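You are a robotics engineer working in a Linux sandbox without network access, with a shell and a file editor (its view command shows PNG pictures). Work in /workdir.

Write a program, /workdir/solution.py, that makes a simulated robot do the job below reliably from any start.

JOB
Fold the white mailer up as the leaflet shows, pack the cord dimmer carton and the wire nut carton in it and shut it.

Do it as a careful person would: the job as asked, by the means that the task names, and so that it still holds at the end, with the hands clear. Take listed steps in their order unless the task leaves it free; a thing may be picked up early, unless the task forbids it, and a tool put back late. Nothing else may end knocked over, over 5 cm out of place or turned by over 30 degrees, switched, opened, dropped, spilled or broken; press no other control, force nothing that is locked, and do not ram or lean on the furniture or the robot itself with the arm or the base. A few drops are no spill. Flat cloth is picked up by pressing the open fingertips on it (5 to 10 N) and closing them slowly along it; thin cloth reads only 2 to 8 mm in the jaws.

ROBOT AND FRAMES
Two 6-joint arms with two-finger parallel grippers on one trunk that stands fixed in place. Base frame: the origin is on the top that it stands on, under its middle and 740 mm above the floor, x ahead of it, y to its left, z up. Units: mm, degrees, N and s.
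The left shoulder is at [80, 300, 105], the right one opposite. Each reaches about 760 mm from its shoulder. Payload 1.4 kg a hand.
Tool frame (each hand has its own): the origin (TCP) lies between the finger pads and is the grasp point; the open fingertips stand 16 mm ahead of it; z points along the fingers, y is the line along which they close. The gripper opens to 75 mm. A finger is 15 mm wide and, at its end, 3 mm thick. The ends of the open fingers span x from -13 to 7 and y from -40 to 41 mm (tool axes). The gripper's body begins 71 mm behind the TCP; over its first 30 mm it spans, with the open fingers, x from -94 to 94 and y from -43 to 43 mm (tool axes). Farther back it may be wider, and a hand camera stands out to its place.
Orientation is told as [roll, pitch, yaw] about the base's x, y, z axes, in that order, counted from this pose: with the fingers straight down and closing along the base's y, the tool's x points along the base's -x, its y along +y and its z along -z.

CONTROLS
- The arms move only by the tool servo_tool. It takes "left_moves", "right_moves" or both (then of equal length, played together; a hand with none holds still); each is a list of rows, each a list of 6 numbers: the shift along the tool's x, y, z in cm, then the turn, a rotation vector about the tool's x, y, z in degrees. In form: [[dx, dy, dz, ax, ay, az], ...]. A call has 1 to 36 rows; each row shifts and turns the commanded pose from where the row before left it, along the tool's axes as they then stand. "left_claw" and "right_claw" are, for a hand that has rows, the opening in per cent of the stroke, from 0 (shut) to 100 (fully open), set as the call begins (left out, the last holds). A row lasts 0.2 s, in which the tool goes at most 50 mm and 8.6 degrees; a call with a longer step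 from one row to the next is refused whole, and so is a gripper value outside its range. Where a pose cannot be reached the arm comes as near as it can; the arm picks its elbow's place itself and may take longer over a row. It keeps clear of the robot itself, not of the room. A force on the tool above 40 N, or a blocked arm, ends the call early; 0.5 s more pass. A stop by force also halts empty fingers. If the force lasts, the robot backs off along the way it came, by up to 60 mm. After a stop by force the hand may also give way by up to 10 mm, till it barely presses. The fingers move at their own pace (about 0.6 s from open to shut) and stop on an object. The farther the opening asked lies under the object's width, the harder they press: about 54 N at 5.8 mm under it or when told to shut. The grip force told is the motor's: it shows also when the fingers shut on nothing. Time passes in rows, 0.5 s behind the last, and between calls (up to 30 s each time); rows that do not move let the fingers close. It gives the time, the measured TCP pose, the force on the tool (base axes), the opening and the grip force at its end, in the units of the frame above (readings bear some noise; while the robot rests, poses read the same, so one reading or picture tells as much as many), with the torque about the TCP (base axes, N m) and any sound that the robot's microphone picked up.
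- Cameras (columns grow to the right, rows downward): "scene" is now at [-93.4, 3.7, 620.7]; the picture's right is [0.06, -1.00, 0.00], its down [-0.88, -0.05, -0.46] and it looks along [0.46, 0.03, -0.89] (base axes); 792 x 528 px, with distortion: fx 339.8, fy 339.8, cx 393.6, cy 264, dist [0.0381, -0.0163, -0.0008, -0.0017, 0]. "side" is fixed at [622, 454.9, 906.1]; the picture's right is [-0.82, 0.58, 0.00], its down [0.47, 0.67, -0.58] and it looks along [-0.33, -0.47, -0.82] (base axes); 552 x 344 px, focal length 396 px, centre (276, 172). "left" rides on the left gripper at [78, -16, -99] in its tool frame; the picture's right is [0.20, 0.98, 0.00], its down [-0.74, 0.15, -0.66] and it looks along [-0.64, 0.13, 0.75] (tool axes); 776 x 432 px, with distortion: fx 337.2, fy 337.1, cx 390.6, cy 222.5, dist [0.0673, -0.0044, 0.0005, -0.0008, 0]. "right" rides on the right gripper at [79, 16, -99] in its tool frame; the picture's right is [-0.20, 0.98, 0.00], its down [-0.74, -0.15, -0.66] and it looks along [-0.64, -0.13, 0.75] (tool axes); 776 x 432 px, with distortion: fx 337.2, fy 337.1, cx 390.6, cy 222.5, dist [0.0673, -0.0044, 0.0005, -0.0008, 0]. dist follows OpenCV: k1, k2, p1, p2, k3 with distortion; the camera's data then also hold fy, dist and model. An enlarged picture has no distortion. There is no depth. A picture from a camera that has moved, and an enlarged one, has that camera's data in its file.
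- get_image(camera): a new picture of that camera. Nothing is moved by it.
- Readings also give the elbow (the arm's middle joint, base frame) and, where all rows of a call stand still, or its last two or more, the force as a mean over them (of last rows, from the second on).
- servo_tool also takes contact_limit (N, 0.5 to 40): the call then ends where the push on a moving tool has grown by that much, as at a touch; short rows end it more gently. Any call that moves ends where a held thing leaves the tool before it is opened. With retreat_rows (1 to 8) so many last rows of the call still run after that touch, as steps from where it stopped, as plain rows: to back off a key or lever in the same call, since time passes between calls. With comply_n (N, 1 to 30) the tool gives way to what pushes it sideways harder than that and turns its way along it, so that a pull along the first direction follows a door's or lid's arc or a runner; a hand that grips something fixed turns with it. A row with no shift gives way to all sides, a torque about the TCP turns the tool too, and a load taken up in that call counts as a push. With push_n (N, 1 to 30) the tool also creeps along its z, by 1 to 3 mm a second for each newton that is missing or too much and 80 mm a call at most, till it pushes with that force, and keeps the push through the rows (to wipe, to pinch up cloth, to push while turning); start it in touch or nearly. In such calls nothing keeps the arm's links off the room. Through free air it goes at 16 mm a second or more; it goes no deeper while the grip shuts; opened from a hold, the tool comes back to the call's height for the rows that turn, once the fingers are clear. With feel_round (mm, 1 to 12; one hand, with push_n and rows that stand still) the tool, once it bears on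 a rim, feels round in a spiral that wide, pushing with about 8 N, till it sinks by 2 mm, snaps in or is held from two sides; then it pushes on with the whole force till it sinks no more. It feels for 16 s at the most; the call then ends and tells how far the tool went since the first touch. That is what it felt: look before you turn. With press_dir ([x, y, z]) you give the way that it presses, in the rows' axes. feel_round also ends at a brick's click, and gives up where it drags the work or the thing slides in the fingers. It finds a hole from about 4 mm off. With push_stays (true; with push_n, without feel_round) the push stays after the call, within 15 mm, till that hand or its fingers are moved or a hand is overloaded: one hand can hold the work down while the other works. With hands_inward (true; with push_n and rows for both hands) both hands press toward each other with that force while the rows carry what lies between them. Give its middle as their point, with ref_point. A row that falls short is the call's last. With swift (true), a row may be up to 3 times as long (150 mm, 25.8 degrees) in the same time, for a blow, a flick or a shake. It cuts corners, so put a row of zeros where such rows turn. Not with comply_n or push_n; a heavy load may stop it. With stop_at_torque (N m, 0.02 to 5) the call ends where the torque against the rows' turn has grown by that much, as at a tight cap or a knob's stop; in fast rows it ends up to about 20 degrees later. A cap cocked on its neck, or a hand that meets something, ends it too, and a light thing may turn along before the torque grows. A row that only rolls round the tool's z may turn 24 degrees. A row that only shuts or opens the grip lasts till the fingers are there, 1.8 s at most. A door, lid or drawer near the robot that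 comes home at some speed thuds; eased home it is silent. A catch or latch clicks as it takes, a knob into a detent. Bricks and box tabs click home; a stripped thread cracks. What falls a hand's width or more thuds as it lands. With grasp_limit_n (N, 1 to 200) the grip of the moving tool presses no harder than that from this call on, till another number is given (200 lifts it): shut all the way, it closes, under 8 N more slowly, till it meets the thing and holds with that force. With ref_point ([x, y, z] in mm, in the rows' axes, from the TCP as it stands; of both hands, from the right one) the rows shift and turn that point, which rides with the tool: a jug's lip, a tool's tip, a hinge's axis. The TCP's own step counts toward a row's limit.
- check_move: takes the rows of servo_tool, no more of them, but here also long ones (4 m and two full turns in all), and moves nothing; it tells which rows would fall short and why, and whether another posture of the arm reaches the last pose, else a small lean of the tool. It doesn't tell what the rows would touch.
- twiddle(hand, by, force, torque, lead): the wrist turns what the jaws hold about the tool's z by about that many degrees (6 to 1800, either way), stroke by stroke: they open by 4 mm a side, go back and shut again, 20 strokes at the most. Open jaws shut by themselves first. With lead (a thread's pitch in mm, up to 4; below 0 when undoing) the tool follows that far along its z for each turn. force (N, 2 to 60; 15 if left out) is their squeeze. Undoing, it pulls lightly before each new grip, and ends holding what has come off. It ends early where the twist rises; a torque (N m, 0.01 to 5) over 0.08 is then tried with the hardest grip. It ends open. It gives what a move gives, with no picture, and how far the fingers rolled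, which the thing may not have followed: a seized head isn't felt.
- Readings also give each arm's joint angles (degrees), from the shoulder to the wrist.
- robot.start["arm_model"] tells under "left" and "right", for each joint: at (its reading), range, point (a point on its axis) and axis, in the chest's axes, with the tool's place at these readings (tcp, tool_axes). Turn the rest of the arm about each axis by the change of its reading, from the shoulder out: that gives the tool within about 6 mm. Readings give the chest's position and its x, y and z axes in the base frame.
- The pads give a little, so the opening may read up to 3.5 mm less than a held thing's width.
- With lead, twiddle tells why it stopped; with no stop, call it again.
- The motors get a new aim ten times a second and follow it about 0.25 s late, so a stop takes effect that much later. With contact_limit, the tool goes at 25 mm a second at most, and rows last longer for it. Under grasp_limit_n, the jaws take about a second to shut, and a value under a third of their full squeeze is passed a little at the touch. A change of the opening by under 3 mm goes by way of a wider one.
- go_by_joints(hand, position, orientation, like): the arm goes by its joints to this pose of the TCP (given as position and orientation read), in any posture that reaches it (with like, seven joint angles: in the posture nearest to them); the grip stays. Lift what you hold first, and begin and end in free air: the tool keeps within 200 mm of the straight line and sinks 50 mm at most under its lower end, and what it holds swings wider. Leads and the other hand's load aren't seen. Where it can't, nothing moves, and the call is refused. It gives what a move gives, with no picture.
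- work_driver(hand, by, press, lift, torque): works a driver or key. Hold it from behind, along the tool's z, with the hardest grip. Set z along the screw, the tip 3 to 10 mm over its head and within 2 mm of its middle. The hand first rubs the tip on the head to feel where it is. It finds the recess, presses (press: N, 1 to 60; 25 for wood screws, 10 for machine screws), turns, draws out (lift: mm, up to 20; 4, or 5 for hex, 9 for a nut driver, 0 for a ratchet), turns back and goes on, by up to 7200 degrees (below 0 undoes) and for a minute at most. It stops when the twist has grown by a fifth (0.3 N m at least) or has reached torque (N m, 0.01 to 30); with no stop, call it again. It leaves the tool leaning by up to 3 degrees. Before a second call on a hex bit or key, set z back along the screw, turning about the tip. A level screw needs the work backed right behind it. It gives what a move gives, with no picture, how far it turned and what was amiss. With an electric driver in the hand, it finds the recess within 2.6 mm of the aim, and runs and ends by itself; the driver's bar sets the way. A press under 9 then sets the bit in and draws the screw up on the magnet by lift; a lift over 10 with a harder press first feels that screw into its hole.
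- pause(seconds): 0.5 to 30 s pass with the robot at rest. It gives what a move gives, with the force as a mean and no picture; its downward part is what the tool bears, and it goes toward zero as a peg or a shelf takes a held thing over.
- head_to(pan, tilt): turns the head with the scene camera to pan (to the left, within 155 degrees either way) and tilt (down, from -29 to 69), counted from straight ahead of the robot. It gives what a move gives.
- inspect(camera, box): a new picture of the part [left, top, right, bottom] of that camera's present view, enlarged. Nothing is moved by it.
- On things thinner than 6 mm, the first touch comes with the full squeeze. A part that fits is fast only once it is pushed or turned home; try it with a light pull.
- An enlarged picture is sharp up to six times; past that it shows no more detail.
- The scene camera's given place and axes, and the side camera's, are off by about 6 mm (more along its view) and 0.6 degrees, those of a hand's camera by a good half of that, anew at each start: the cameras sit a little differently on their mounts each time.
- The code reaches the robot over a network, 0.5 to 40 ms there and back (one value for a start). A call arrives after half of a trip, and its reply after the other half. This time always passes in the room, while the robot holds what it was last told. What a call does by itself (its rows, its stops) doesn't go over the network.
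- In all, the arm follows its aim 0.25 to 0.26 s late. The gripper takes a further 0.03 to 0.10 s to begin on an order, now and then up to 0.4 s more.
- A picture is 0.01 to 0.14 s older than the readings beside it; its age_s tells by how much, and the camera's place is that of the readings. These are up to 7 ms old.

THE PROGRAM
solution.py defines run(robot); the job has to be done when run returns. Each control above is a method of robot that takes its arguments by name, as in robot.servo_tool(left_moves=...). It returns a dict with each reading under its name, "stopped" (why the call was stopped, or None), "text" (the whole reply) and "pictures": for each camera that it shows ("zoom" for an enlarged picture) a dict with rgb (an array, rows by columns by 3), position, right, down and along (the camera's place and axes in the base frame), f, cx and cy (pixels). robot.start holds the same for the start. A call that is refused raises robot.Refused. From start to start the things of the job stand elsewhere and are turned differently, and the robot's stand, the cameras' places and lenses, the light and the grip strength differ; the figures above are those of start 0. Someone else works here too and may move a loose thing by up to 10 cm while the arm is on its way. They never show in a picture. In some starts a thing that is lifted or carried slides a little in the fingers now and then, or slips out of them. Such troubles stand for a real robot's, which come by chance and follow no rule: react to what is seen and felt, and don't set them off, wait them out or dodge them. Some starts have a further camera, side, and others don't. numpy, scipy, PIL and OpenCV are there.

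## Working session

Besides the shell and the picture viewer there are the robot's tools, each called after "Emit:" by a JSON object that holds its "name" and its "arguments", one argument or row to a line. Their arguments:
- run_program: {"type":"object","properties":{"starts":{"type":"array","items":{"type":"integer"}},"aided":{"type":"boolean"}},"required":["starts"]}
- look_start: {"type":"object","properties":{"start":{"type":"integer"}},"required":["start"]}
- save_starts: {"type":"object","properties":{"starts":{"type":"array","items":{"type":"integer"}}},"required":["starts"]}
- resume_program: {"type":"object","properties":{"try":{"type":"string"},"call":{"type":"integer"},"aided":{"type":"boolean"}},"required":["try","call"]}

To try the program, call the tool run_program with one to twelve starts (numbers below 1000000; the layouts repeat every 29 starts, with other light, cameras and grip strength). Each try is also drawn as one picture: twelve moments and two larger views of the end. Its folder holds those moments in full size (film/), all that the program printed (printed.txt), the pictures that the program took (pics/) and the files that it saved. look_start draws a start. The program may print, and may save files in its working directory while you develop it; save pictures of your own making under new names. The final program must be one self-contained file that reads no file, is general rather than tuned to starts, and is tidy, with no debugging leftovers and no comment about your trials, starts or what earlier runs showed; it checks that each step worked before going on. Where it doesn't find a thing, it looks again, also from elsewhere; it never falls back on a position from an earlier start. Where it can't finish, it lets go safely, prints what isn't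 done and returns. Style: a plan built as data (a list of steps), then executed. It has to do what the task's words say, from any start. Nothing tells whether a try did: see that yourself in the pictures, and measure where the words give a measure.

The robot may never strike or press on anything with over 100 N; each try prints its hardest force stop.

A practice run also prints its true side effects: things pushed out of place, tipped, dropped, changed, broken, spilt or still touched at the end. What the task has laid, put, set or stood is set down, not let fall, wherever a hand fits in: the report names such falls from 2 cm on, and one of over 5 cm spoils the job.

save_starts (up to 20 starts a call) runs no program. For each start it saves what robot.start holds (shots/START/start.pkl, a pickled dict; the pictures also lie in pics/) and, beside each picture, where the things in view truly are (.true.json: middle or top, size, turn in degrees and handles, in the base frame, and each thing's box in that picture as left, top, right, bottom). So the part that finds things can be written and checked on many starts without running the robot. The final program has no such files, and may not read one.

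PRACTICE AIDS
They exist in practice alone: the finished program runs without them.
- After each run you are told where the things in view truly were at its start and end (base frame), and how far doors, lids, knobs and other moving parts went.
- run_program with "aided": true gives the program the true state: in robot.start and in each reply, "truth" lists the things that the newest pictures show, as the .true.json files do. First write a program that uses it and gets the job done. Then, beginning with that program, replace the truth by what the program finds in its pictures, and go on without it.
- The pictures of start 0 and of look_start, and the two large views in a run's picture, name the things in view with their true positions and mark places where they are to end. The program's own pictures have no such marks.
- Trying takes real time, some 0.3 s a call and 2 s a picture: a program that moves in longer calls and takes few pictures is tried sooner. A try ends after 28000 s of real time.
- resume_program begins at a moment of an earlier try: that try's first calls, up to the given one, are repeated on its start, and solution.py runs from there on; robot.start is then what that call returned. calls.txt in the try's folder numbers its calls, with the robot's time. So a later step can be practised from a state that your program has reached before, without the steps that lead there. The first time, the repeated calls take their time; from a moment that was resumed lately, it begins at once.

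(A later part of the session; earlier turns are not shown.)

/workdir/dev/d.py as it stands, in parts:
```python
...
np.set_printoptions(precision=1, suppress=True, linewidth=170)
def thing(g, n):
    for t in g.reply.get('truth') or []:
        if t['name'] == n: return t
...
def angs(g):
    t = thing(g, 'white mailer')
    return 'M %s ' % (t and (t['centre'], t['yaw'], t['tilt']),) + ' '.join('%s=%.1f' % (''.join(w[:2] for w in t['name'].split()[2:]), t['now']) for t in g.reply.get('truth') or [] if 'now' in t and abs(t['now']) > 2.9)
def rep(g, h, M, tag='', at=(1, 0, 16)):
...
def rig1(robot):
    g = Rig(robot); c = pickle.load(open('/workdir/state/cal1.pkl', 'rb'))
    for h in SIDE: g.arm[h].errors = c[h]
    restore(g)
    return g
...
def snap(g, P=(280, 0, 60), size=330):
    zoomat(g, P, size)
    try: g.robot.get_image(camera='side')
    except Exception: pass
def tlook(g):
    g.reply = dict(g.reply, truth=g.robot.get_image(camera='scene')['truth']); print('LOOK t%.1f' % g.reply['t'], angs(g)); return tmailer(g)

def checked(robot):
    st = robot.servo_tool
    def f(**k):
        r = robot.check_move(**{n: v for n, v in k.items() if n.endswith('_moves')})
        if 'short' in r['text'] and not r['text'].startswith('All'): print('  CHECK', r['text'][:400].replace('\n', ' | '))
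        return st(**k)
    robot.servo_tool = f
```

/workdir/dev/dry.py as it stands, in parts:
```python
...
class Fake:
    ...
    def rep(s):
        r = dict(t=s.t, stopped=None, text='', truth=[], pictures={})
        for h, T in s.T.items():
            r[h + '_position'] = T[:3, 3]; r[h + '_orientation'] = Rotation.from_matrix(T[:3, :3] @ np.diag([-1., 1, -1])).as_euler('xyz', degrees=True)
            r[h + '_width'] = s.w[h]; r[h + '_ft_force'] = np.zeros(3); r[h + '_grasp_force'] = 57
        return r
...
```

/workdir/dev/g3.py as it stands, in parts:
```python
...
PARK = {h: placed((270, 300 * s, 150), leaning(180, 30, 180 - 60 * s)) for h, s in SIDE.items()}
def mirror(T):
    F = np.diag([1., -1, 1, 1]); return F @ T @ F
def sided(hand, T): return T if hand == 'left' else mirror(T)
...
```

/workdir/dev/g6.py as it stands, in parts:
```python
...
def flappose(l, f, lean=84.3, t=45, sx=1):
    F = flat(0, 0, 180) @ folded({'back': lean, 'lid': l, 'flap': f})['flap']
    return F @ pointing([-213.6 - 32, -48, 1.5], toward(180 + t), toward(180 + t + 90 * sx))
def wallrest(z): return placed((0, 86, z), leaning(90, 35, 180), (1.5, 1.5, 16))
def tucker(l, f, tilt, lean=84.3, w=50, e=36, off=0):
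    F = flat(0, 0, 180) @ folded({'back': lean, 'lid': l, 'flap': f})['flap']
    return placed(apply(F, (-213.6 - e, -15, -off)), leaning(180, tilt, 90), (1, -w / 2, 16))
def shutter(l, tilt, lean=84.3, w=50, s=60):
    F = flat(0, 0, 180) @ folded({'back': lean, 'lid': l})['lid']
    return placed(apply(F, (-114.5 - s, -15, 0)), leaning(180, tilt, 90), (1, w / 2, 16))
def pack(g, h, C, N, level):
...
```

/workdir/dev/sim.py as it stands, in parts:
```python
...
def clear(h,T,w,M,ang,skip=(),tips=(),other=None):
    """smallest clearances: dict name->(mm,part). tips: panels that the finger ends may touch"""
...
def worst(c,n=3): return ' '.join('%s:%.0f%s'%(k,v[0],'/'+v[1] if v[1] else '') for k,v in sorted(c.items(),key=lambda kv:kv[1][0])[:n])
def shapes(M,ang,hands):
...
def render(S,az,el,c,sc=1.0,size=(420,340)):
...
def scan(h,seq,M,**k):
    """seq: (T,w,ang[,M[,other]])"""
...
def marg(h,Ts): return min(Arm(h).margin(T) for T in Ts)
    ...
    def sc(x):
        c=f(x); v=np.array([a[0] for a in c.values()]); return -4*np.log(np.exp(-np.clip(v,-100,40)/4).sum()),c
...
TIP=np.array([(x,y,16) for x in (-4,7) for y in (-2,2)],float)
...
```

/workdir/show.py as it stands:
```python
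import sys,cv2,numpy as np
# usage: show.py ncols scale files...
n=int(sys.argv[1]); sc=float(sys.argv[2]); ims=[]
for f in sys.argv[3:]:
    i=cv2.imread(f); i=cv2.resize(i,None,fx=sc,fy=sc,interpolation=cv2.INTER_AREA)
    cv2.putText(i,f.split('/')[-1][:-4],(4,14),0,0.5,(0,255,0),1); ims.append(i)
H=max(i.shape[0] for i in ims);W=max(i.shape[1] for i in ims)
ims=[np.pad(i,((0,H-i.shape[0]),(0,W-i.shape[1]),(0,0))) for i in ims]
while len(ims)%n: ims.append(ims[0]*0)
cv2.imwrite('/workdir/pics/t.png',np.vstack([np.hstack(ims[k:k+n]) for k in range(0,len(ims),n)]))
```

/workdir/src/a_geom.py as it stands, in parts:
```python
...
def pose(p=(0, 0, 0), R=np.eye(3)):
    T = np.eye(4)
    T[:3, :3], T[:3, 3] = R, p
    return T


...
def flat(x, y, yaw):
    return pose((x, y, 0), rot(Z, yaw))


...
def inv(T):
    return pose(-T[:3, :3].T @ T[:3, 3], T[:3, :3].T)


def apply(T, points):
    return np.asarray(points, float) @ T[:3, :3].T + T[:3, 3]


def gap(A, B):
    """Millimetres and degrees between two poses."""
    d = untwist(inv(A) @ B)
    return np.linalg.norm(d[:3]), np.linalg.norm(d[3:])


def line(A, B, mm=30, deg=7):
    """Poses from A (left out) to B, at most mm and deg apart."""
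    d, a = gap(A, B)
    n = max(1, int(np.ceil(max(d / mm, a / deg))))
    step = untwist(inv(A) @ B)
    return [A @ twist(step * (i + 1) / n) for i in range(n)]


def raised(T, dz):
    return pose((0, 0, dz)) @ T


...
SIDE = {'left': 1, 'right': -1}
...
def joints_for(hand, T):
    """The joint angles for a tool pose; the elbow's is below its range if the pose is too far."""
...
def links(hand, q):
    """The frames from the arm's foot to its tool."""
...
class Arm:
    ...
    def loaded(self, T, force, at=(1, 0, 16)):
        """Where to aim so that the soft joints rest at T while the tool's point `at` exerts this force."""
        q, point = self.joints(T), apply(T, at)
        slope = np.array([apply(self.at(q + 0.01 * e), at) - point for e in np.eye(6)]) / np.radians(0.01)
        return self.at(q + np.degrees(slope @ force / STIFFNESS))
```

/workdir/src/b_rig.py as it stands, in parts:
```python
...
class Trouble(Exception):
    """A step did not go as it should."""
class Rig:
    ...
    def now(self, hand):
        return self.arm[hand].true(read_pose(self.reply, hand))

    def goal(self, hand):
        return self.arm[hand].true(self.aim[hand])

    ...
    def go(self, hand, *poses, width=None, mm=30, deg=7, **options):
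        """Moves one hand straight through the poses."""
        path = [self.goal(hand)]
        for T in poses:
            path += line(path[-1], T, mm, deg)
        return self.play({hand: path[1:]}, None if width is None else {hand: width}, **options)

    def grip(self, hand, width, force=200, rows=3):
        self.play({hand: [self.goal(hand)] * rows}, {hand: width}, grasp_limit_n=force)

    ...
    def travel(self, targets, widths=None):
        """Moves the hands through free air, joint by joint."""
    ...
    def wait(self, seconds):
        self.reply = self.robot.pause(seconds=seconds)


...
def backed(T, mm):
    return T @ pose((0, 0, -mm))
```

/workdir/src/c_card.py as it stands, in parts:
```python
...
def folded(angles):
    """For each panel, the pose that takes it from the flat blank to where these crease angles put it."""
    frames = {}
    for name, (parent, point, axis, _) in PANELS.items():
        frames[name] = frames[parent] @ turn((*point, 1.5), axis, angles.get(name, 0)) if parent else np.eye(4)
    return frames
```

```bash
cd /workdir && head -12 runs/062_start1/printed.txt | cut -c1-200; tail -3 runs/062_start1/calls.txt; ls runs/062_start1/pics | tail -6
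```

```text
restored /workdir/runs/060_start1/aims.pkl 332.7
took t339.6 l [-1.9 -1.3  4.8] lag [-1.9 -1.3  0.8] [ 0.1  0.  -0.1] F [ 0.4  0.4 -0.5] w 49.0 21.0  M ([275.0, -2.0, 2.0], -90.0, 0) riwato=90.5 riouwa=89.5 rifrea=89.4 riinwa=88.8 ribaea=89.4 frwa=8
over t346.5 l [-12.6  -2.2  88.4] lag [-0.6 -2.2  2.4] [-0.2 -0.  -0.1] F [-0.1  1.8 -1. ] w 49.0 21.0  M ([275.0, -2.0, 2.0], -90.0, 0) frwa=85.5 riwato=90.5 bawa=83.8 lewato=91.1 riinwa=88.8 rifrea=
set t348.6 l [-3.  -0.9  7.7] lag [-1.  -0.9  1.7] [-0.1 -0.   0.1] F [-0.5 -0.6  0.5] w 49.0 21.0  M ([275.0, -2.0, 2.0], -90.0, 0) frwa=85.5 bawa=83.8 riinwa=88.8 leinwa=88.3 riouwa=89.5 rifrea=89.4
took t362.2 r [ 0.9 -0.2  4. ] lag [ 0.9 -0.2 -0. ] [ 0.1 -0.1 -0.1] F [-0.   0.1  1.8] w 46.8 17.7  M ([275.0, -2.0, 2.0], -90.0, 0) riouwa=89.5 rifrea=89.4 lewato=91.1 riwato=90.5 riinwa=88.8 ribaea
over t369.4 r [-9.9  3.3 84.8] lag [ 2.1  3.3 -1.2] [0.1 0.1 0.2] F [-1.3 -1.3 -0.1] w 46.8 18.4  M ([275.0, -2.0, 2.0], -90.0, 0) frwa=85.5 lewato=91.1 bawa=83.8 riwato=90.5 leinwa=88.3 lefrea=89.4 l
set t371.4 r [-1.1  1.2 25.3] lag [0.9 1.2 1.3] [ 0.1 -0.  -0.1] F [0.1 0.2 1.3] w 46.8 18.0  M ([275.0, -2.0, 2.0], -90.0, 0) frwa=85.5 bawa=83.8 leinwa=88.3 riinwa=88.8 lewato=91.1 leouwa=89.5 lefre
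LOOK t377.1 M ([275.0, -2.0, 2.0], -90.0, 0) riwato=90.5 lewato=91.1 riouwa=89.5 rifrea=89.4 leouwa=89.5 riinwa=88.8 ribaea=89.4 lefrea=89.4 leinwa=88.3 lebaea=89.4
[('cord dimmer carton', [272.0, -8.0, 12.0], -90.0), ('wire nut carton', [274.0, -1.0, 30.0], 90.0)]
pinch t381.9 l [ 61.9 105.  120.6] lag [-1.6  0.  -1.3] [-0.3 -0.1  0.2] F [ 0.4 -0.4 -0.4] w 2.2 56.9  M ([274.0, -2.0, 2.0], -90.0, 0) lewato=91.1 riwato=90.5 lebaea=89.4 ribaea=89.4 leouwa=89.5 lei
pinch t381.9 r [  63.1 -103.5  122.5] lag [-0.5  1.5  0.6] [ 0.3 -0.5 -0.2] F [ 1.5 -0.4  1.4] w 1.9 57.1  M ([274.0, -2.0, 2.0], -90.0, 0) lewato=91.1 riwato=90.5 lebaea=89.4 ribaea=89.4 leouwa=89.5 
45 t383.8 l [ 41.8  95.7 124. ] lag [-2.  -1.1  0.2] [-0.1 -0.1 -0.1] F [ 0.  -1.   0.1] w 2.2 56.9  M ([272.0, -2.0, 2.0], -89.0, 0) leliwi=44.0 riliwi=45.1 lewato=91.1 riwato=90.5 lebaea=89.4 ribaea
274 421.5 s get_image
275 421.5 s inspect
276 421.6 s get_image
320_scene.json
320_scene.png
321_zoom.json
321_zoom.png
322_side.json
322_side.png
```

```bash
cd /workdir && python3 show.py 2 0.9 runs/062_start1/pics/321_zoom.png runs/062_start1/pics/322_side.png
```

```text
(no output)
```

View /workdir/pics/t.png

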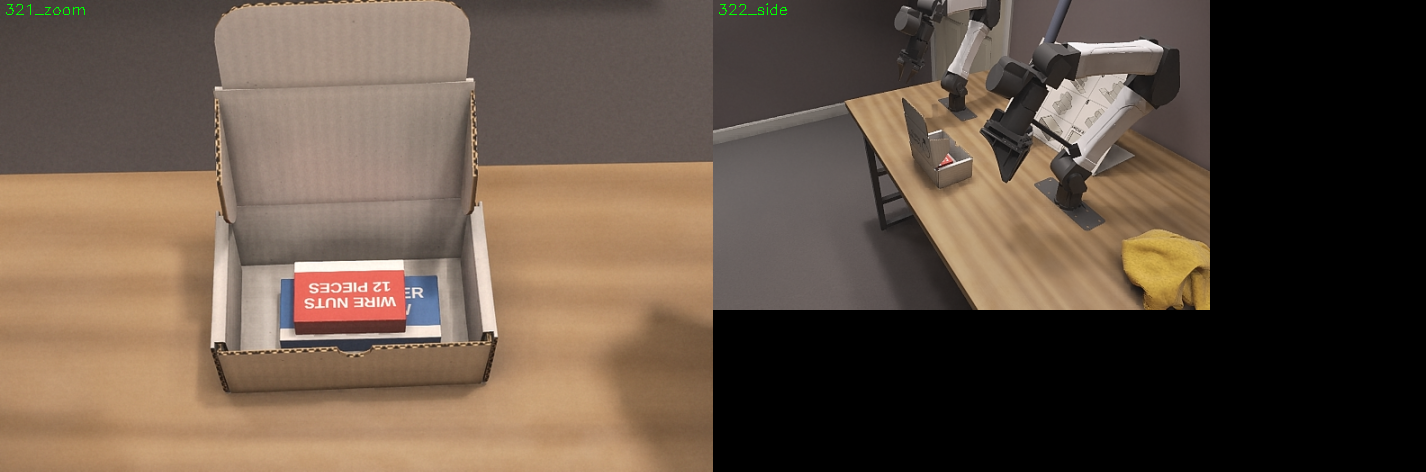

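```bash
cd /workdir && cat > dev/s21.py <<'EOF'
exec(open('/workdir/dev/sim.py').read()); TIP=(1,0,16); exec(open('/workdir/dev/g3.py').read()); exec(open('/workdir/dev/g6.py').read())
BOX={'front':85.5,'back':84.3,**{a+b:90 for a in ('left ','right ') for b in ('front ear','back ear','outer','top','inner')}}
M=flat(281,0,180); N=M@flat(0,0,180); h='left'
B2=dict(BOX,**{'right wing':92,'left wing':92}); HO=N@mirror(wallrest(66))
for t in (50,60,70):
    print('t',t)
    for l in (0,15,30,45):
        print(l,[int(marg(h,[N@flappose(l,f,t=t)])) for f in (0,20,40,60,80,90,100)])
    print([worst(clear(h,N@flappose(l,f,t=t),3,M,dict(B2,lid=l,flap=f),skip=('flap',),other=(HO,0)),2) for l,f in ((0,0),(30,20),(30,45),(10,80),(0,95))],marg(h,[backed(N@flappose(0,0,t=t),45)]).round())
EOF
python3 dev/s21.py
```

```text
t 50
0 [23, 44, 50, 32, 14, 6, 1]
15 [40, 52, 34, 16, 1, -7, -42]
30 [51, 35, 18, 1, -37, -65, -77]
45 [34, 18, 2, -32, -81, -87, -88]
['joints:23 lid:27/f-0', 'lid:27/f-0 joints:35', 'joints:14 lid:26/f-0', 'joints:5 right wing:20/f-0', 'joints:4 right wing:7/f-1'] 10.0
t 60
0 [32, 40, 44, 28, 12, 5, 0]
15 [40, 45, 29, 13, 0, -4, -35]
30 [44, 29, 14, 0, -31, -61, -74]
45 [28, 13, 0, -29, -82, -86, -87]
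['lid:27/f+0 joints:32', 'lid:26/f-0 joints:29', 'joints:11 lid:26/f-0', 'joints:4 right wing:17/f-0', 'joints:3 right wing:7/f-1'] 19.0
t 70
0 [23, 29, 37, 25, 12, 6, 2]
15 [29, 37, 25, 11, 0, -2, -23]
30 [37, 24, 11, -1, -19, -48, -63]
45 [22, 9, -2, -19, -76, -80, -80]
['joints:23 lid:26/f+0', 'joints:24 lid:26/f-0', 'joints:8 lid:25/f-0', 'joints:4 right wing:15/f-0', 'joints:4 right wing:6/f-0'] 19.0
```

```bash
cd /workdir && sed -i 's/def tucker(l, f, tilt, lean=84.3, w=50, e=36, off=0):/def tucker(l, f, tilt, lean=84.3, w=50, e=36, off=0, y=-35):/; s/(-213.6 - e, -15, -off)/(-213.6 - e, y, -off)/; s/def shutter(l, tilt, lean=84.3, w=50, s=60):/def shutter(l, tilt, lean=84.3, w=50, s=60, y=-35):/; s/(-114.5 - s, -15, 0)/(-114.5 - s, y, 0)/' dev/g6.py
cat > dev/s21.py <<'EOF'
exec(open('/workdir/dev/sim.py').read()); TIP=(1,0,16); exec(open('/workdir/dev/g3.py').read()); exec(open('/workdir/dev/g6.py').read())
BOX={'front':85.5,'back':84.3,**{a+b:90 for a in ('left ','right ') for b in ('front ear','back ear','outer','top','inner')}}
M=flat(281,0,180); N=M@flat(0,0,180); h='left'
B2=dict(BOX,**{'right wing':92,'left wing':92}); HO=N@mirror(wallrest(66)); sc=[]
for l,f,t in ((10,42,25),(20,44,25),(25,60,22),(35,80,20),(45,95,17),(55,104,17),(64,108,17),(71,104,17)):
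    T=N@tucker(l,f,t); F=flat(0,0,180)@folded(dict(B2,lid=l,flap=f))['flap']
    print(l,f,apply(tucker(l,f,t),(1,-25,16)),apply(tucker(l,f,t),(1,25,16)),'tip',apply(F,(-271.9,0,0))[::2],worst(clear(h,T,50,M,dict(B2,lid=l,flap=f),other=(HO,0),skip=('left top','left inner','left outer')),4),joints_for(h,T).round())
    if l in (10,35,64): sc.append((M,dict(B2,lid=l,flap=f),{h:(T,50)}))
for l,t in ((71,17),(76,5),(85,-3),(96,-5)):
    T=N@shutter(l,t); print(l,apply(shutter(l,t),(1,-25,16)),apply(shutter(l,t),(1,25,16)),worst(clear(h,T,50,M,dict(B2,lid=l,flap=92),other=(HO,0)),4),joints_for(h,T).round())
sc.append((M,dict(B2,lid=96,flap=90),{h:(T,50),'right':(HO,0)}))
cv2.imwrite('/workdir/pics/t.png',np.hstack([render(shapes(*s),-90,2,np.array((270,0,120)),1.3,(340,380)) for s in sc]))
EOF
python3 dev/s21.py
```

```text
10 42 [ 25.3  35.  189. ] [ 70.7  35.  210.1] tip [  9.2 204.4] flap:-1/f-0 joints:6 lid:35/f-0 hand:44 [ 58.  20.  65.  82. 111. -34.]
20 44 [  3.4  35.  180.4] [ 48.8  35.  201.5] tip [-15.5 192.1] flap:-1/f-0 joints:8 lid:35/f-0 right wing:47/f+0 [ 61.  17.  71.  80. 112. -31.]
25 60 [-10.1  35.  165.9] [ 36.3  35.  184.6] tip [-32. 170.] flap:-1/f-0 joints:9 lid:28/f+0 right wing:40/f+0 [ 62.  16.  75.  79. 109. -30.]
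35 80 [-25.2  35.  140.1] [ 21.8  35.  157.2] tip [-46.3 132.8] flap:-0/f-0 lid:13/f+0 joints:14 right wing:37/f+0 [ 63.  14.  82.  74. 108. -28.]
45 95 [-31.8  35.  116.8] [ 16.   35.  131.4] tip [-47.8 101.2] flap:0/f-0 lid:9/f+0 joints:17 right wing:36/f+0 [ 63.  15.  87.  71. 105. -28.]
55 104 [-34.9  35.   97.3] [ 12.9  35.  111.9] tip [-44.9  77.4] flap:-0/f-0 lid:5/f+0 joints:22 hand:32 [ 63.  14.  91.  66. 105. -28.]
64 108 [-36.5  35.   81.6] [11.3 35.  96.3] tip [-41.8  60. ] flap:0/f-0 lid:1/f+0 front:23/f-0 joints:25 [ 63.  14.  95.  63. 105. -28.]
71 104 [-40.4  35.   70.5] [ 7.4 35.  85.1] tip [-44.6  48.6] lid:-1/f+0 flap:0/f-0 front:14/f-0 hand:25 [ 64.  14.  97.  61. 105. -27.]
71 [-43.9  35.   76. ] [ 3.9 35.  90.6] flap:-1/f-0 lid:-0/f+0 front:14/f-0 hand:26 [ 65.  14.  97.  62. 105. -26.]
76 [-48.   35.   81.5] [ 1.8 35.  85.8] lid:-0/f+0 flap:5/f-0 front:17/f-0 joints:18 [ 60.  19.  89.  70.  94. -31.]
85 [-50.9  35.   79.4] [-0.9 35.  76.8] lid:0/f+0 flap:9/f-0 joints:13 front:15/f-0 [ 57.  23.  84.  75.  87. -33.]
96 [-52.1  35.   69.7] [-2.2 35.  65.4] lid:-0/f+0 front:5/f-0 flap:11/f-0 joints:14 [ 56.  24.  85.  74.  86. -34.]
```

View /workdir/pics/t.png

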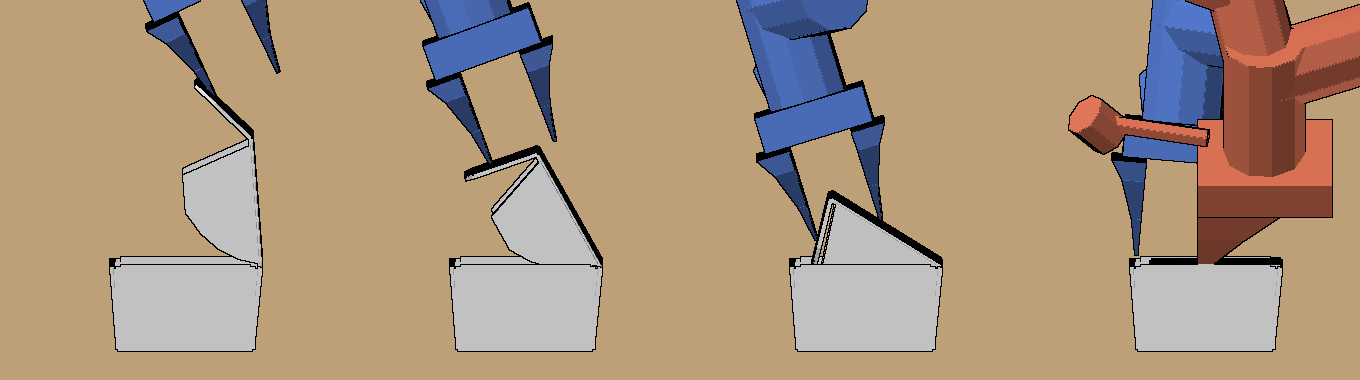

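```bash
cd /workdir && cat > dev/g7.py <<'EOF'
TUCK = ((10, 42, 25), (20, 44, 25), (25, 60, 22), (35, 80, 20), (45, 95, 17), (55, 104, 17), (64, 108, 17), (71, 104, 17))
def hold_wall(g, o, N, F=24):
    H = lambda z: N @ sided(o, wallrest(z))
    g.travel({o: pose(N[:3, 1] * SIDE[o] * 25) @ H(95)}, {o: 0}); g.go(o, H(70), H(66)); g.go(o, g.arm[o].loaded(H(66), -F * Z)); rep(g, o, N, 'hold')
def flap(g, h, N):
    P = lambda l, f: N @ sided(h, flappose(l, f, t=60))
    g.travel({h: backed(P(0, 0), 50)}, {h: 36}); g.go(h, P(0, 0)); g.grip(h, 0); rep(g, h, N, 'pinch')
    g.go(h, P(15, 3), P(30, 8), deg=5); rep(g, h, N, 'lid')
    g.go(h, P(28, 28), P(18, 50), P(8, 70), P(3, 85), deg=6); rep(g, h, N, 'flap')
    g.go(h, P(5, 60), P(9, 42)); g.grip(h, 30, rows=2); g.go(h, backed(P(9, 42), 50)); rep(g, h, N, 'free')
def shut(g, h, N):
    K = [N @ sided(h, tucker(*k)) for k in TUCK]
    g.travel({h: raised(K[0], 12)}, {h: 50})
    for k, T in zip(TUCK, K):
        g.go(h, T, mm=9); rep(g, h, N, k, (1, -25, 16))
    for l, t in ((71, 17), (76, 5), (85, -3), (96, -5)):
        T = N @ sided(h, shutter(l, t)); g.go(h, T, mm=6); rep(g, h, N, l, (1, 25, 16))
    g.go(h, g.arm[h].loaded(T, -8 * Z, (1, 25, 16))); g.wait(9); rep(g, h, N, 'pressed', (1, 25, 16))
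    g.go(h, T, raised(T, 25), mm=5); rep(g, h, N, 'off'); g.go(h, raised(T, 60))
def run(robot):
    g = rig1(robot); checked(robot); M = flat(281, 3, 181); N = M @ flat(0, 0, 180)
    hold_wall(g, 'right', N); flap(g, 'left', N); M = tlook(g); snap(g, (300, 0, 80), 240); N = M @ flat(0, 0, 180)
    shut(g, 'left', N); g.go('right', raised(g.goal('right'), 50)); g.travel(PARK); g.wait(10); tlook(g); snap(g, (300, 0, 80), 240)
EOF
python3 - <<'EOF'
s=open('/workdir/dev/d.py').read()
s=s.replace("if 'now' in t and abs(t['now']) > 2.9)","if 'now' in t and abs(t['now']) > 2.9 and not any(w in t['name'] for w in HIDE))").replace("def thing(","HIDE = []\ndef thing(")
open('/workdir/dev/d.py','w').write(s)
EOF
echo "HIDE = ['ear', 'outer', 'inner', 'top']" >> dev/g7.py
./mk.sh src/a_geom.py src/b_rig.py src/c_card.py dev/d.py dev/g1.py dev/g3.py dev/g4.py dev/g5.py dev/g6.py dev/g7.py; python3 dev/dry.py 062_start1
```

```text
margin 2.7 left 9 10 [ 58.  22.  58.  85. 109. -35.] shut g.travel({h: raised(K[0], 12)}, {h: 50})
margin 0.4 left 1 2 [ 55.  25.  69.  88.  84. -35.] shut g.go(h, T, raised(T, 25), mm=5); rep(g, h, N, 'off'); g.go(h, raised(T, 60))
margin 3.6 left 0 8 [ 50.  17.  76.  84.  85. -36.] run shut(g, 'left', N); g.go('right', raised(g.goal('right'), 50)); g.travel(PARK); g.wait(10); tlook(g); snap(g, 
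dry ok 29 calls 58 s
```

Emit:
{"name": "resume_program", "arguments": {
  "try": "062_start1",
  "call": 276,
  "aided": true
}}

```text
start 1: the program ran to its end; ended at 483 s after 67 calls; force stops 0; side effects: pm box lid is still touched; pm box flap is still touched; picture: runs/063_start1/film.png
truly, at the start (base frame, mm): white mailer middle [296.0, 7.0, 2.0], turned 95.0 degrees; cord dimmer carton middle [250.0, 429.0, 9.0], turned 46.0 degrees; white mailer inside top [292.0, 7.0, 3.0], turned 95.0 degrees; wire nut carton middle [250.0, -322.0, 9.0], turned -56.0 degrees; white mailer left inner wall middle [314.0, -181.0, 2.0], turned to -0.0 degrees (shut 90.0, open 0.0); white mailer left wall top middle [311.0, -147.0, 2.0], turned to -0.0 degrees (shut 90.0, open 0.0); yellow t-shirt middle [50.0, 578.0, 35.0], its own corners (two of the hem, then the upper outer ends) [[77.0, 536.0, 1.0], [40.0, 576.0, 1.0], [77.0, 691.0, 1.0], [86.0, 608.0, 1.0]], the middle of its top edge [71.0, 610.0, 58.0], 16% lying open; white mailer left front ear middle [388.0, -92.0, 2.0], turned to -0.0 degrees (shut 90.0, open 0.0); white mailer left outer wall middle [308.0, -112.0, 2.0], turned to -0.0 degrees (shut 90.0, open 0.0); white mailer left back ear middle [225.0, -108.0, 2.0], turned to 0.0 degrees (shut 90.0, open 0.0); white mailer right inner wall middle [278.0, 195.0, 2.0], turned to -0.0 degrees (shut 90.0, open 0.0); white mailer front wall middle [378.0, 15.0, 2.0], turned to 0.0 degrees (shut 90.0, open 0.0); white mailer left lid wing middle [142.0, -108.0, 2.0], turned to 0.0 degrees (shut 90.0, open 0.0); white mailer right wall top middle [281.0, 161.0, 2.0], turned to -0.0 degrees (shut 90.0, open 0.0); white mailer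 back wall middle [213.0, -1.0, 2.0], turned to -0.0 degrees (shut 90.0, open 0.0); white mailer right outer wall middle [285.0, 127.0, 2.0], turned to -0.0 degrees (shut 90.0, open 0.0)
truly, at the end (base frame, mm): white mailer middle [290.0, 264.0, 63.0], turned -60.0 degrees; cord dimmer carton middle [291.0, 262.0, 75.0], turned -60.0 degrees; white mailer inside top [293.0, 266.0, 66.0], turned -60.0 degrees; wire nut carton middle [284.0, 268.0, 91.0], turned 119.0 degrees; white mailer lid middle [287.0, 286.0, 184.0], turned to 1.6 degrees (shut 90.0, open 0.0); white mailer left lid wing middle [232.0, 339.0, 162.0], turned to 91.4 degrees (shut 90.0, open 0.0); white mailer tuck flap middle [245.0, 269.0, 220.0], turned to 86.7 degrees (shut 90.0, open 0.0); white mailer left wall top middle [225.0, 335.0, 107.0], turned to 88.3 degrees (shut 90.0, open 0.0); white mailer back wall middle [319.0, 290.0, 109.0], turned to 91.1 degrees (shut 90.0, open 0.0); white mailer left inner wall middle [238.0, 333.0, 80.0], turned to 91.0 degrees (shut 90.0, open 0.0); white mailer left outer wall middle [235.0, 339.0, 78.0], turned to 89.6 degrees (shut 90.0, open 0.0); white mailer right lid wing middle [307.0, 209.0, 188.0], turned to 92.1 degrees (shut 90.0, open 0.0); white mailer left front ear middle [212.0, 320.0, 68.0], turned to 89.4 degrees (shut 90.0, open 0.0); white mailer front wall middle [236.0, 235.0, 75.0], turned to 85.4 degrees (shut 90.0, open 0.0); white mailer right wall top middle [309.0, 190.0, 136.0], turned to 90.4 degrees (shut 90.0, open 0.0); white mailer right inner wall middle [318.0, 194.0, 107.0], turned to 89.0 degrees (shut 90.0, open 0.0)
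truly, parts that move: white mailer left inner wall turns from 90 (shut) to 0 (open) degrees: -0 at the start, -0 to 91 on the way, 91 at the end; white mailer left wall top turns from 90 (shut) to 0 (open) degrees: -0 at the start, -0 to 91.1 on the way, 88.3 at the end; white mailer left front ear turns from 90 (shut) to 0 (open) degrees: -0 at the start, -0 to 89.4 on the way, 89.4 at the end; white mailer left outer wall turns from 90 (shut) to 0 (open) degrees: -0 at the start, -0 to 89.6 on the way, 89.6 at the end; white mailer left back ear turns from 90 (shut) to 0 (open) degrees: 0 at the start, 0 to 89.5 on the way, 89.5 at the end; white mailer right inner wall turns from 90 (shut) to 0 (open) degrees: -0 at the start, -0 to 89 on the way, 89 at the end; white mailer front wall turns from 90 (shut) to 0 (open) degrees: 0 at the start, 0 to 85.5 on the way, 85.4 at the end; white mailer left lid wing turns from 90 (shut) to 0 (open) degrees: 0 at the start, 0 to 172 on the way, 91.4 at the end
-1.   1.3] w 49.9 0.1  M ([281.0, 3.0, 2.0], -89.0, 0) tufl=38.9 riliwi=92.1 leliwi=91.5 li=4.0 bawa=85.0 frwa=85.5
(25, 60, 22) t445.4 l [ -9.4  35.2 166.6] lag [0.7 0.2 0.7] [ 0.1 -0.5 -0.2] F [ 0.2 -1.5  1.6] w 50.2 0.1  M ([281.0, 3.0, 2.0], -89.0, 0) tufl=40.0 riliwi=92.1 leliwi=91.5 li=6.2 bawa=85.0 frwa=85.5
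(35, 80, 20) t446.7 l [-19.9  34.8 144. ] lag [ 5.3 -0.2  3.9] [ 0.1 -1.5 -0. ] F [-0.1  0.1  1.8] w 50.2 0.2  M ([281.0, 3.0, 2.0], -89.0, 0) tufl=40.9 riliwi=92.1 leliwi=91.5 li=12.0 bawa=91.1 frwa=85.5
(45, 95, 17) t447.9 l [-10.3  37.2 133.4] lag [21.5  2.2 16.6] [ 0.5 -7.6 -0.1] F [-4.  -1.4 21.9] w 50.6 2.9  M ([281.0, 3.0, 2.0], -89.0, 0) tufl=40.5 riliwi=92.1 leliwi=91.5 li=19.8 bawa=83.6 frwa=85.5
(55, 104, 17) t449.0 l [ -0.6  35.6 116.4] lag [34.3  0.6 19.1] [  0.8 -11.2  -0.3] F [-1.2 -1.2  6.4] w 50.4 2.1  M ([281.0, 3.0, 2.0], -89.0, 0) riliwi=92.1 tufl=40.0 li=19.7 leliwi=91.5 bawa=83.7 frwa=85.5
(64, 108, 17) t450.8 l [-21.2  33.6  87.6] lag [15.4 -1.4  6. ] [ 0.  -4.6 -0.4] F [3.9 3.8 7.8] w 51.1 6.9  M ([281.0, 3.0, 2.0], -88.0, 0) riliwi=92.1 li=26.0 leliwi=91.5 tufl=55.4
(71, 104, 17) t451.7 l [-17.9  33.9  81.1] lag [22.5 -1.1 10.6] [ 0.4 -6.9 -0.4] F [ 1.1  0.1 11.2] w 50.9 7.7  M ([280.0, 3.0, 2.0], -88.0, 0) riliwi=92.1 li=25.0 leliwi=91.5 tufl=64.8
71 t452.7 l [ 24.9  34.  102.4] lag [21.  -1.  11.8] [ 0.2 -6.6  0.6] F [4.4 0.7 2.2] w 50.9 7.3  M ([278.0, 4.0, 2.0], -87.0, 0) riliwi=92.1 li=24.7 leliwi=91.5 tufl=64.4
76 t453.6 l [ 31.1  34.7 101.8] lag [29.3 -0.3 16. ] [ 0.1 -9.3  0.3] F [ 2.7  0.3 12.3] w 51.4 9.9  M ([278.0, 4.0, 2.0], -87.0, 0) riliwi=92.1 li=15.5 leliwi=91.5 tufl=66.3 bawa=91.2
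85 t455.0 l [37.7 34.4 93.1] lag [38.7 -0.6 16.3] [  0.4 -11.4  -0.1] F [ 4.3  4.4 14.5] w 51.6 14.8  M ([278.0, 3.0, 2.0], -87.0, 0) li=6.9 riliwi=92.1 leliwi=91.5 tufl=79.9 bawa=91.2
96 t455.9 l [39.  34.3 81.9] lag [41.2 -0.7 16.5] [  0.4 -12.    0. ] F [ 5.8  2.6 18.7] w 52.1 16.1  M ([278.0, 3.0, 2.0], -87.0, 0) li=5.3 riliwi=92.1 leliwi=91.5 tufl=91.6 bawa=91.2
pressed t466.2 l [37.7 35.3 79.5] lag [40.8  5.2 18.7] [  1.8 -12.2   0.3] F [ 4.4  3.1 24.3] w 51.8 16.3  M ([277.0, 3.0, 2.0], -87.0, 0) li=5.2 riliwi=92.1 leliwi=91.5 tufl=91.8 bawa=91.2
off t468.1 l [-1.6 31.4 89.8] lag [25.5 -3.6 -2.8] [-0.  -7.6  2.7] F [ 6.3  0.4 -5. ] w 51.6 15.5  M ([260.0, 4.0, 5.0], -84.0, 2) riliwi=92.1 leliwi=91.5 tufl=90.6 bawa=91.2
LOOK t483.1 M ([290.0, 264.0, 63.0], -60.0, 21) leliwi=91.4 tufl=86.7 bawa=91.1 riliwi=92.1 frwa=85.4
```

```bash
cd /workdir && cut -c1-230 runs/063_start1/printed.txt
```

```text
restored /workdir/runs/062_start1/aims.pkl 421.5
hold t426.4 r [  0.5 -89.5  61.2] lag [-2.2 28.7 23.5] [ 9.4  2.1 -0.7] F [-0.6 -0.6 22.5] w 0.0 39.9  M ([281.0, 3.0, 2.0], -89.0, 0) riliwi=92.2 bawa=84.0 frwa=85.5 leliwi=91.6
pinch t430.9 l [ 69.8  46.7 195.8] lag [-1.  -1.3  1.1] [-0.2 -0.   0.1] F [ 0.3 -1.   0.4] w 2.2 57.2  M ([281.0, 3.0, 2.0], -89.0, 0) riliwi=92.2 leliwi=91.5 bawa=84.0 frwa=85.5
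lid t433.3 l [  0.8  46.8 186. ] lag [ 0.9 -1.2  4.5] [-1.  -0.3 -0.2] F [ 0.7 -3.2  2.9] w 2.2 57.3  M ([281.0, 3.0, 2.0], -89.0, 0) riliwi=92.2 tufl=13.0 leliwi=91.5 li=18.0 bawa=91.2 frwa=85.5
flap t435.8 l [ 28.5  46.6 168.9] lag [-2.2 -1.4  1.4] [-0.4 -0.  -0.6] F [-1.6  1.7  0.5] w 2.2 57.4  M ([281.0, 3.0, 2.0], -89.0, 0) riliwi=92.2 leliwi=91.5 tufl=82.8 li=5.5 bawa=83.8 frwa=85.5
free t439.6 l [ 11.3  90.4 203.5] lag [-0.2 -0.9  0.3] [ 0.1 -0.1  0.4] F [-0.9 -0.8 -0.7] w 30.0 0.2  M ([281.0, 3.0, 2.0], -89.0, 0) riliwi=92.2 leliwi=91.5 tufl=40.2 li=5.3 bawa=85.1 frwa=85.5
LOOK t439.6 M ([281.0, 3.0, 2.0], -89.0, 0) riliwi=92.2 leliwi=91.5 tufl=40.2 li=5.3 bawa=85.1 frwa=85.5
(10, 42, 25) t443.1 l [ 24.3  34.8 188.7] lag [-1.  -0.2 -0.3] [ 0.1  0.  -0.3] F [ 1.3 -0.7  0.9] w 49.9 0.2  M ([281.0, 3.0, 2.0], -89.0, 0) tufl=38.9 riliwi=92.1 li=4.0 leliwi=91.5 bawa=85.0 frwa=85.5
(20, 44, 25) t444.3 l [  2.6  35.2 178.8] lag [-0.9  0.2 -1.7] [ 0.2 -0.1 -0.3] F [ 0.3 -1.   1.3] w 49.9 0.1  M ([281.0, 3.0, 2.0], -89.0, 0) tufl=38.9 riliwi=92.1 leliwi=91.5 li=4.0 bawa=85.0 frwa=85.5
(25, 60, 22) t445.4 l [ -9.4  35.2 166.6] lag [0.7 0.2 0.7] [ 0.1 -0.5 -0.2] F [ 0.2 -1.5  1.6] w 50.2 0.1  M ([281.0, 3.0, 2.0], -89.0, 0) tufl=40.0 riliwi=92.1 leliwi=91.5 li=6.2 bawa=85.0 frwa=85.5
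(35, 80, 20) t446.7 l [-19.9  34.8 144. ] lag [ 5.3 -0.2  3.9] [ 0.1 -1.5 -0. ] F [-0.1  0.1  1.8] w 50.2 0.2  M ([281.0, 3.0, 2.0], -89.0, 0) tufl=40.9 riliwi=92.1 leliwi=91.5 li=12.0 bawa=91.1 frwa=85.5
(45, 95, 17) t447.9 l [-10.3  37.2 133.4] lag [21.5  2.2 16.6] [ 0.5 -7.6 -0.1] F [-4.  -1.4 21.9] w 50.6 2.9  M ([281.0, 3.0, 2.0], -89.0, 0) tufl=40.5 riliwi=92.1 leliwi=91.5 li=19.8 bawa=83.6 frwa=85.5
(55, 104, 17) t449.0 l [ -0.6  35.6 116.4] lag [34.3  0.6 19.1] [  0.8 -11.2  -0.3] F [-1.2 -1.2  6.4] w 50.4 2.1  M ([281.0, 3.0, 2.0], -89.0, 0) riliwi=92.1 tufl=40.0 li=19.7 leliwi=91.5 bawa=83.7 frwa=85.5
(64, 108, 17) t450.8 l [-21.2  33.6  87.6] lag [15.4 -1.4  6. ] [ 0.  -4.6 -0.4] F [3.9 3.8 7.8] w 51.1 6.9  M ([281.0, 3.0, 2.0], -88.0, 0) riliwi=92.1 li=26.0 leliwi=91.5 tufl=55.4
(71, 104, 17) t451.7 l [-17.9  33.9  81.1] lag [22.5 -1.1 10.6] [ 0.4 -6.9 -0.4] F [ 1.1  0.1 11.2] w 50.9 7.7  M ([280.0, 3.0, 2.0], -88.0, 0) riliwi=92.1 li=25.0 leliwi=91.5 tufl=64.8
71 t452.7 l [ 24.9  34.  102.4] lag [21.  -1.  11.8] [ 0.2 -6.6  0.6] F [4.4 0.7 2.2] w 50.9 7.3  M ([278.0, 4.0, 2.0], -87.0, 0) riliwi=92.1 li=24.7 leliwi=91.5 tufl=64.4
76 t453.6 l [ 31.1  34.7 101.8] lag [29.3 -0.3 16. ] [ 0.1 -9.3  0.3] F [ 2.7  0.3 12.3] w 51.4 9.9  M ([278.0, 4.0, 2.0], -87.0, 0) riliwi=92.1 li=15.5 leliwi=91.5 tufl=66.3 bawa=91.2
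85 t455.0 l [37.7 34.4 93.1] lag [38.7 -0.6 16.3] [  0.4 -11.4  -0.1] F [ 4.3  4.4 14.5] w 51.6 14.8  M ([278.0, 3.0, 2.0], -87.0, 0) li=6.9 riliwi=92.1 leliwi=91.5 tufl=79.9 bawa=91.2
96 t455.9 l [39.  34.3 81.9] lag [41.2 -0.7 16.5] [  0.4 -12.    0. ] F [ 5.8  2.6 18.7] w 52.1 16.1  M ([278.0, 3.0, 2.0], -87.0, 0) li=5.3 riliwi=92.1 leliwi=91.5 tufl=91.6 bawa=91.2
pressed t466.2 l [37.7 35.3 79.5] lag [40.8  5.2 18.7] [  1.8 -12.2   0.3] F [ 4.4  3.1 24.3] w 51.8 16.3  M ([277.0, 3.0, 2.0], -87.0, 0) li=5.2 riliwi=92.1 leliwi=91.5 tufl=91.8 bawa=91.2
off t468.1 l [-1.6 31.4 89.8] lag [25.5 -3.6 -2.8] [-0.  -7.6  2.7] F [ 6.3  0.4 -5. ] w 51.6 15.5  M ([260.0, 4.0, 5.0], -84.0, 2) riliwi=92.1 leliwi=91.5 tufl=90.6 bawa=91.2
LOOK t483.1 M ([290.0, 264.0, 63.0], -60.0, 21) leliwi=91.4 tufl=86.7 bawa=91.1 riliwi=92.1 frwa=85.4
```

```bash
cd /workdir && grep -n "439\.\|443\." runs/063_start1/calls.txt; cat > dev/s21.py <<'EOF'
exec(open('/workdir/dev/sim.py').read()); TIP=(1,0,16); exec(open('/workdir/dev/g3.py').read()); exec(open('/workdir/dev/g6.py').read())
BOX={'front':85.5,'back':84.3,**{a+b:90 for a in ('left ','right ') for b in ('front ear','back ear','outer','top','inner')}}
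M=flat(281,0,180); N=M@flat(0,0,180); h='left'
B2=dict(BOX,**{'right wing':92,'left wing':92}); HO=N@mirror(wallrest(66)); sc=[]
R=dict(B2,lid=5,flap=40)
for t in (30,35,40,45):
    T=N@tucker(5,40,t,off=16,e=40); U=pose((0,100,0))@T; A=N@backed(flappose(9,42,t=60),50)
    q0,q1=joints_for(h,A),joints_for(h,U); path=[links(h,q0+(q1-q0)*u)[-1] for u in np.linspace(0,1,12)]
    print(t,apply(inv(N)@T,(1,-25,16)),worst(scan(h,[(K,50,R) for K in path],M),3),'|',worst(scan(h,[(K,50,R) for K in line(U,T,10)],M),3))
for l,f,t in ((5,40,32),(12,44,28),(25,60,22)):
    T=N@tucker(l,f,t,e=40); print(l,f,worst(clear(h,T,50,M,dict(B2,lid=l,flap=f),other=(HO,0)),4))
EOF
python3 dev/s21.py
```

```text
298:298 439.6 s servo_tool
299:299 439.6 s get_image
300:300 439.6 s get_image
301:301 439.6 s inspect
302:302 439.7 s get_image
303:303 439.7 s check_move
306:306 443.1 s servo_tool
307:307 443.1 s check_move
30 [ 47.2  35.  205.3] joints:16/@11 flap:29/f+0@0 lid:42/f-0@6 | joints:7/@10 flap:14/f-0@8 lid:43/f-0@8
35 [ 47.2  35.  205.3] joints:21/@11 flap:29/f+0@0 right wing:41/f-0@3 | flap:12/f-0@8 joints:13/@9 lid:43/f-0@8
40 [ 47.2  35.  205.3] joints:26/@11 flap:29/f+0@0 right wing:40/f-0@3 | flap:10/f-0@6 joints:18/@9 lid:42/f-0@1
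45 [ 47.2  35.  205.3] flap:29/f+0@0 joints:31/@11 right wing:38/f-0@4 | flap:8/f-0@8 joints:23/@9 lid:42/f-0@1
5 40 flap:-1/f-0 joints:12 lid:39/f-0 hand:53
12 44 flap:-1/f-0 joints:9 lid:39/f-0 hand:54
25 60 flap:-1/f-0 joints:9 lid:28/f+0 right wing:41/f+0
```

```bash
cd /workdir && python3 - <<'EOF'
s=open('/workdir/dev/g7.py').read()
s=s.replace("TUCK = ((10, 42, 25), (20, 44, 25),","TUCK = ((5, 40, 32), (14, 46, 27),")
s=s.replace("    g.travel({h: raised(K[0], 12)}, {h: 50})\n","    T = N @ sided(h, tucker(5, 40, 35, off=16, e=40)); g.travel({h: pose(N[:3, 1] * 100 * SIDE[h]) @ T}, {h: 50}); g.go(h, T)\n")
s=s.replace("g.go(h, T, mm=9); rep(g, h, N, k, (1, -25, 16))","g.go(h, T, mm=9); rep(g, h, N, k, (1, -25, 16))\n        if gap(g.now(h), T)[0] > 16: snap(g, (300, 0, 80), 240); raise Trouble('stuck')")
s=s.replace("hold_wall(g, 'right', N); flap(g, 'left', N); M = tlook(g); snap(g, (300, 0, 80), 240); N = M @ flat(0, 0, 180)\n","pass\n")
s=s.replace("g.go(h, T, raised(T, 25), mm=5); rep(g, h, N, 'off'); g.go(h, raised(T, 60))","g.go(h, T, raised(T, 25), mm=5); rep(g, h, N, 'off'); g.go(h, raised(N @ sided(h, shutter(96, 10)), 60))")
open('/workdir/dev/g7.py','w').write(s)
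EOF
./mk.sh src/a_geom.py src/b_rig.py src/c_card.py dev/d.py dev/g1.py dev/g3.py dev/g4.py dev/g5.py dev/g6.py dev/g7.py; python3 dev/dry.py 063_start1 10
```

```text
dry ok 19 calls 42 s
```

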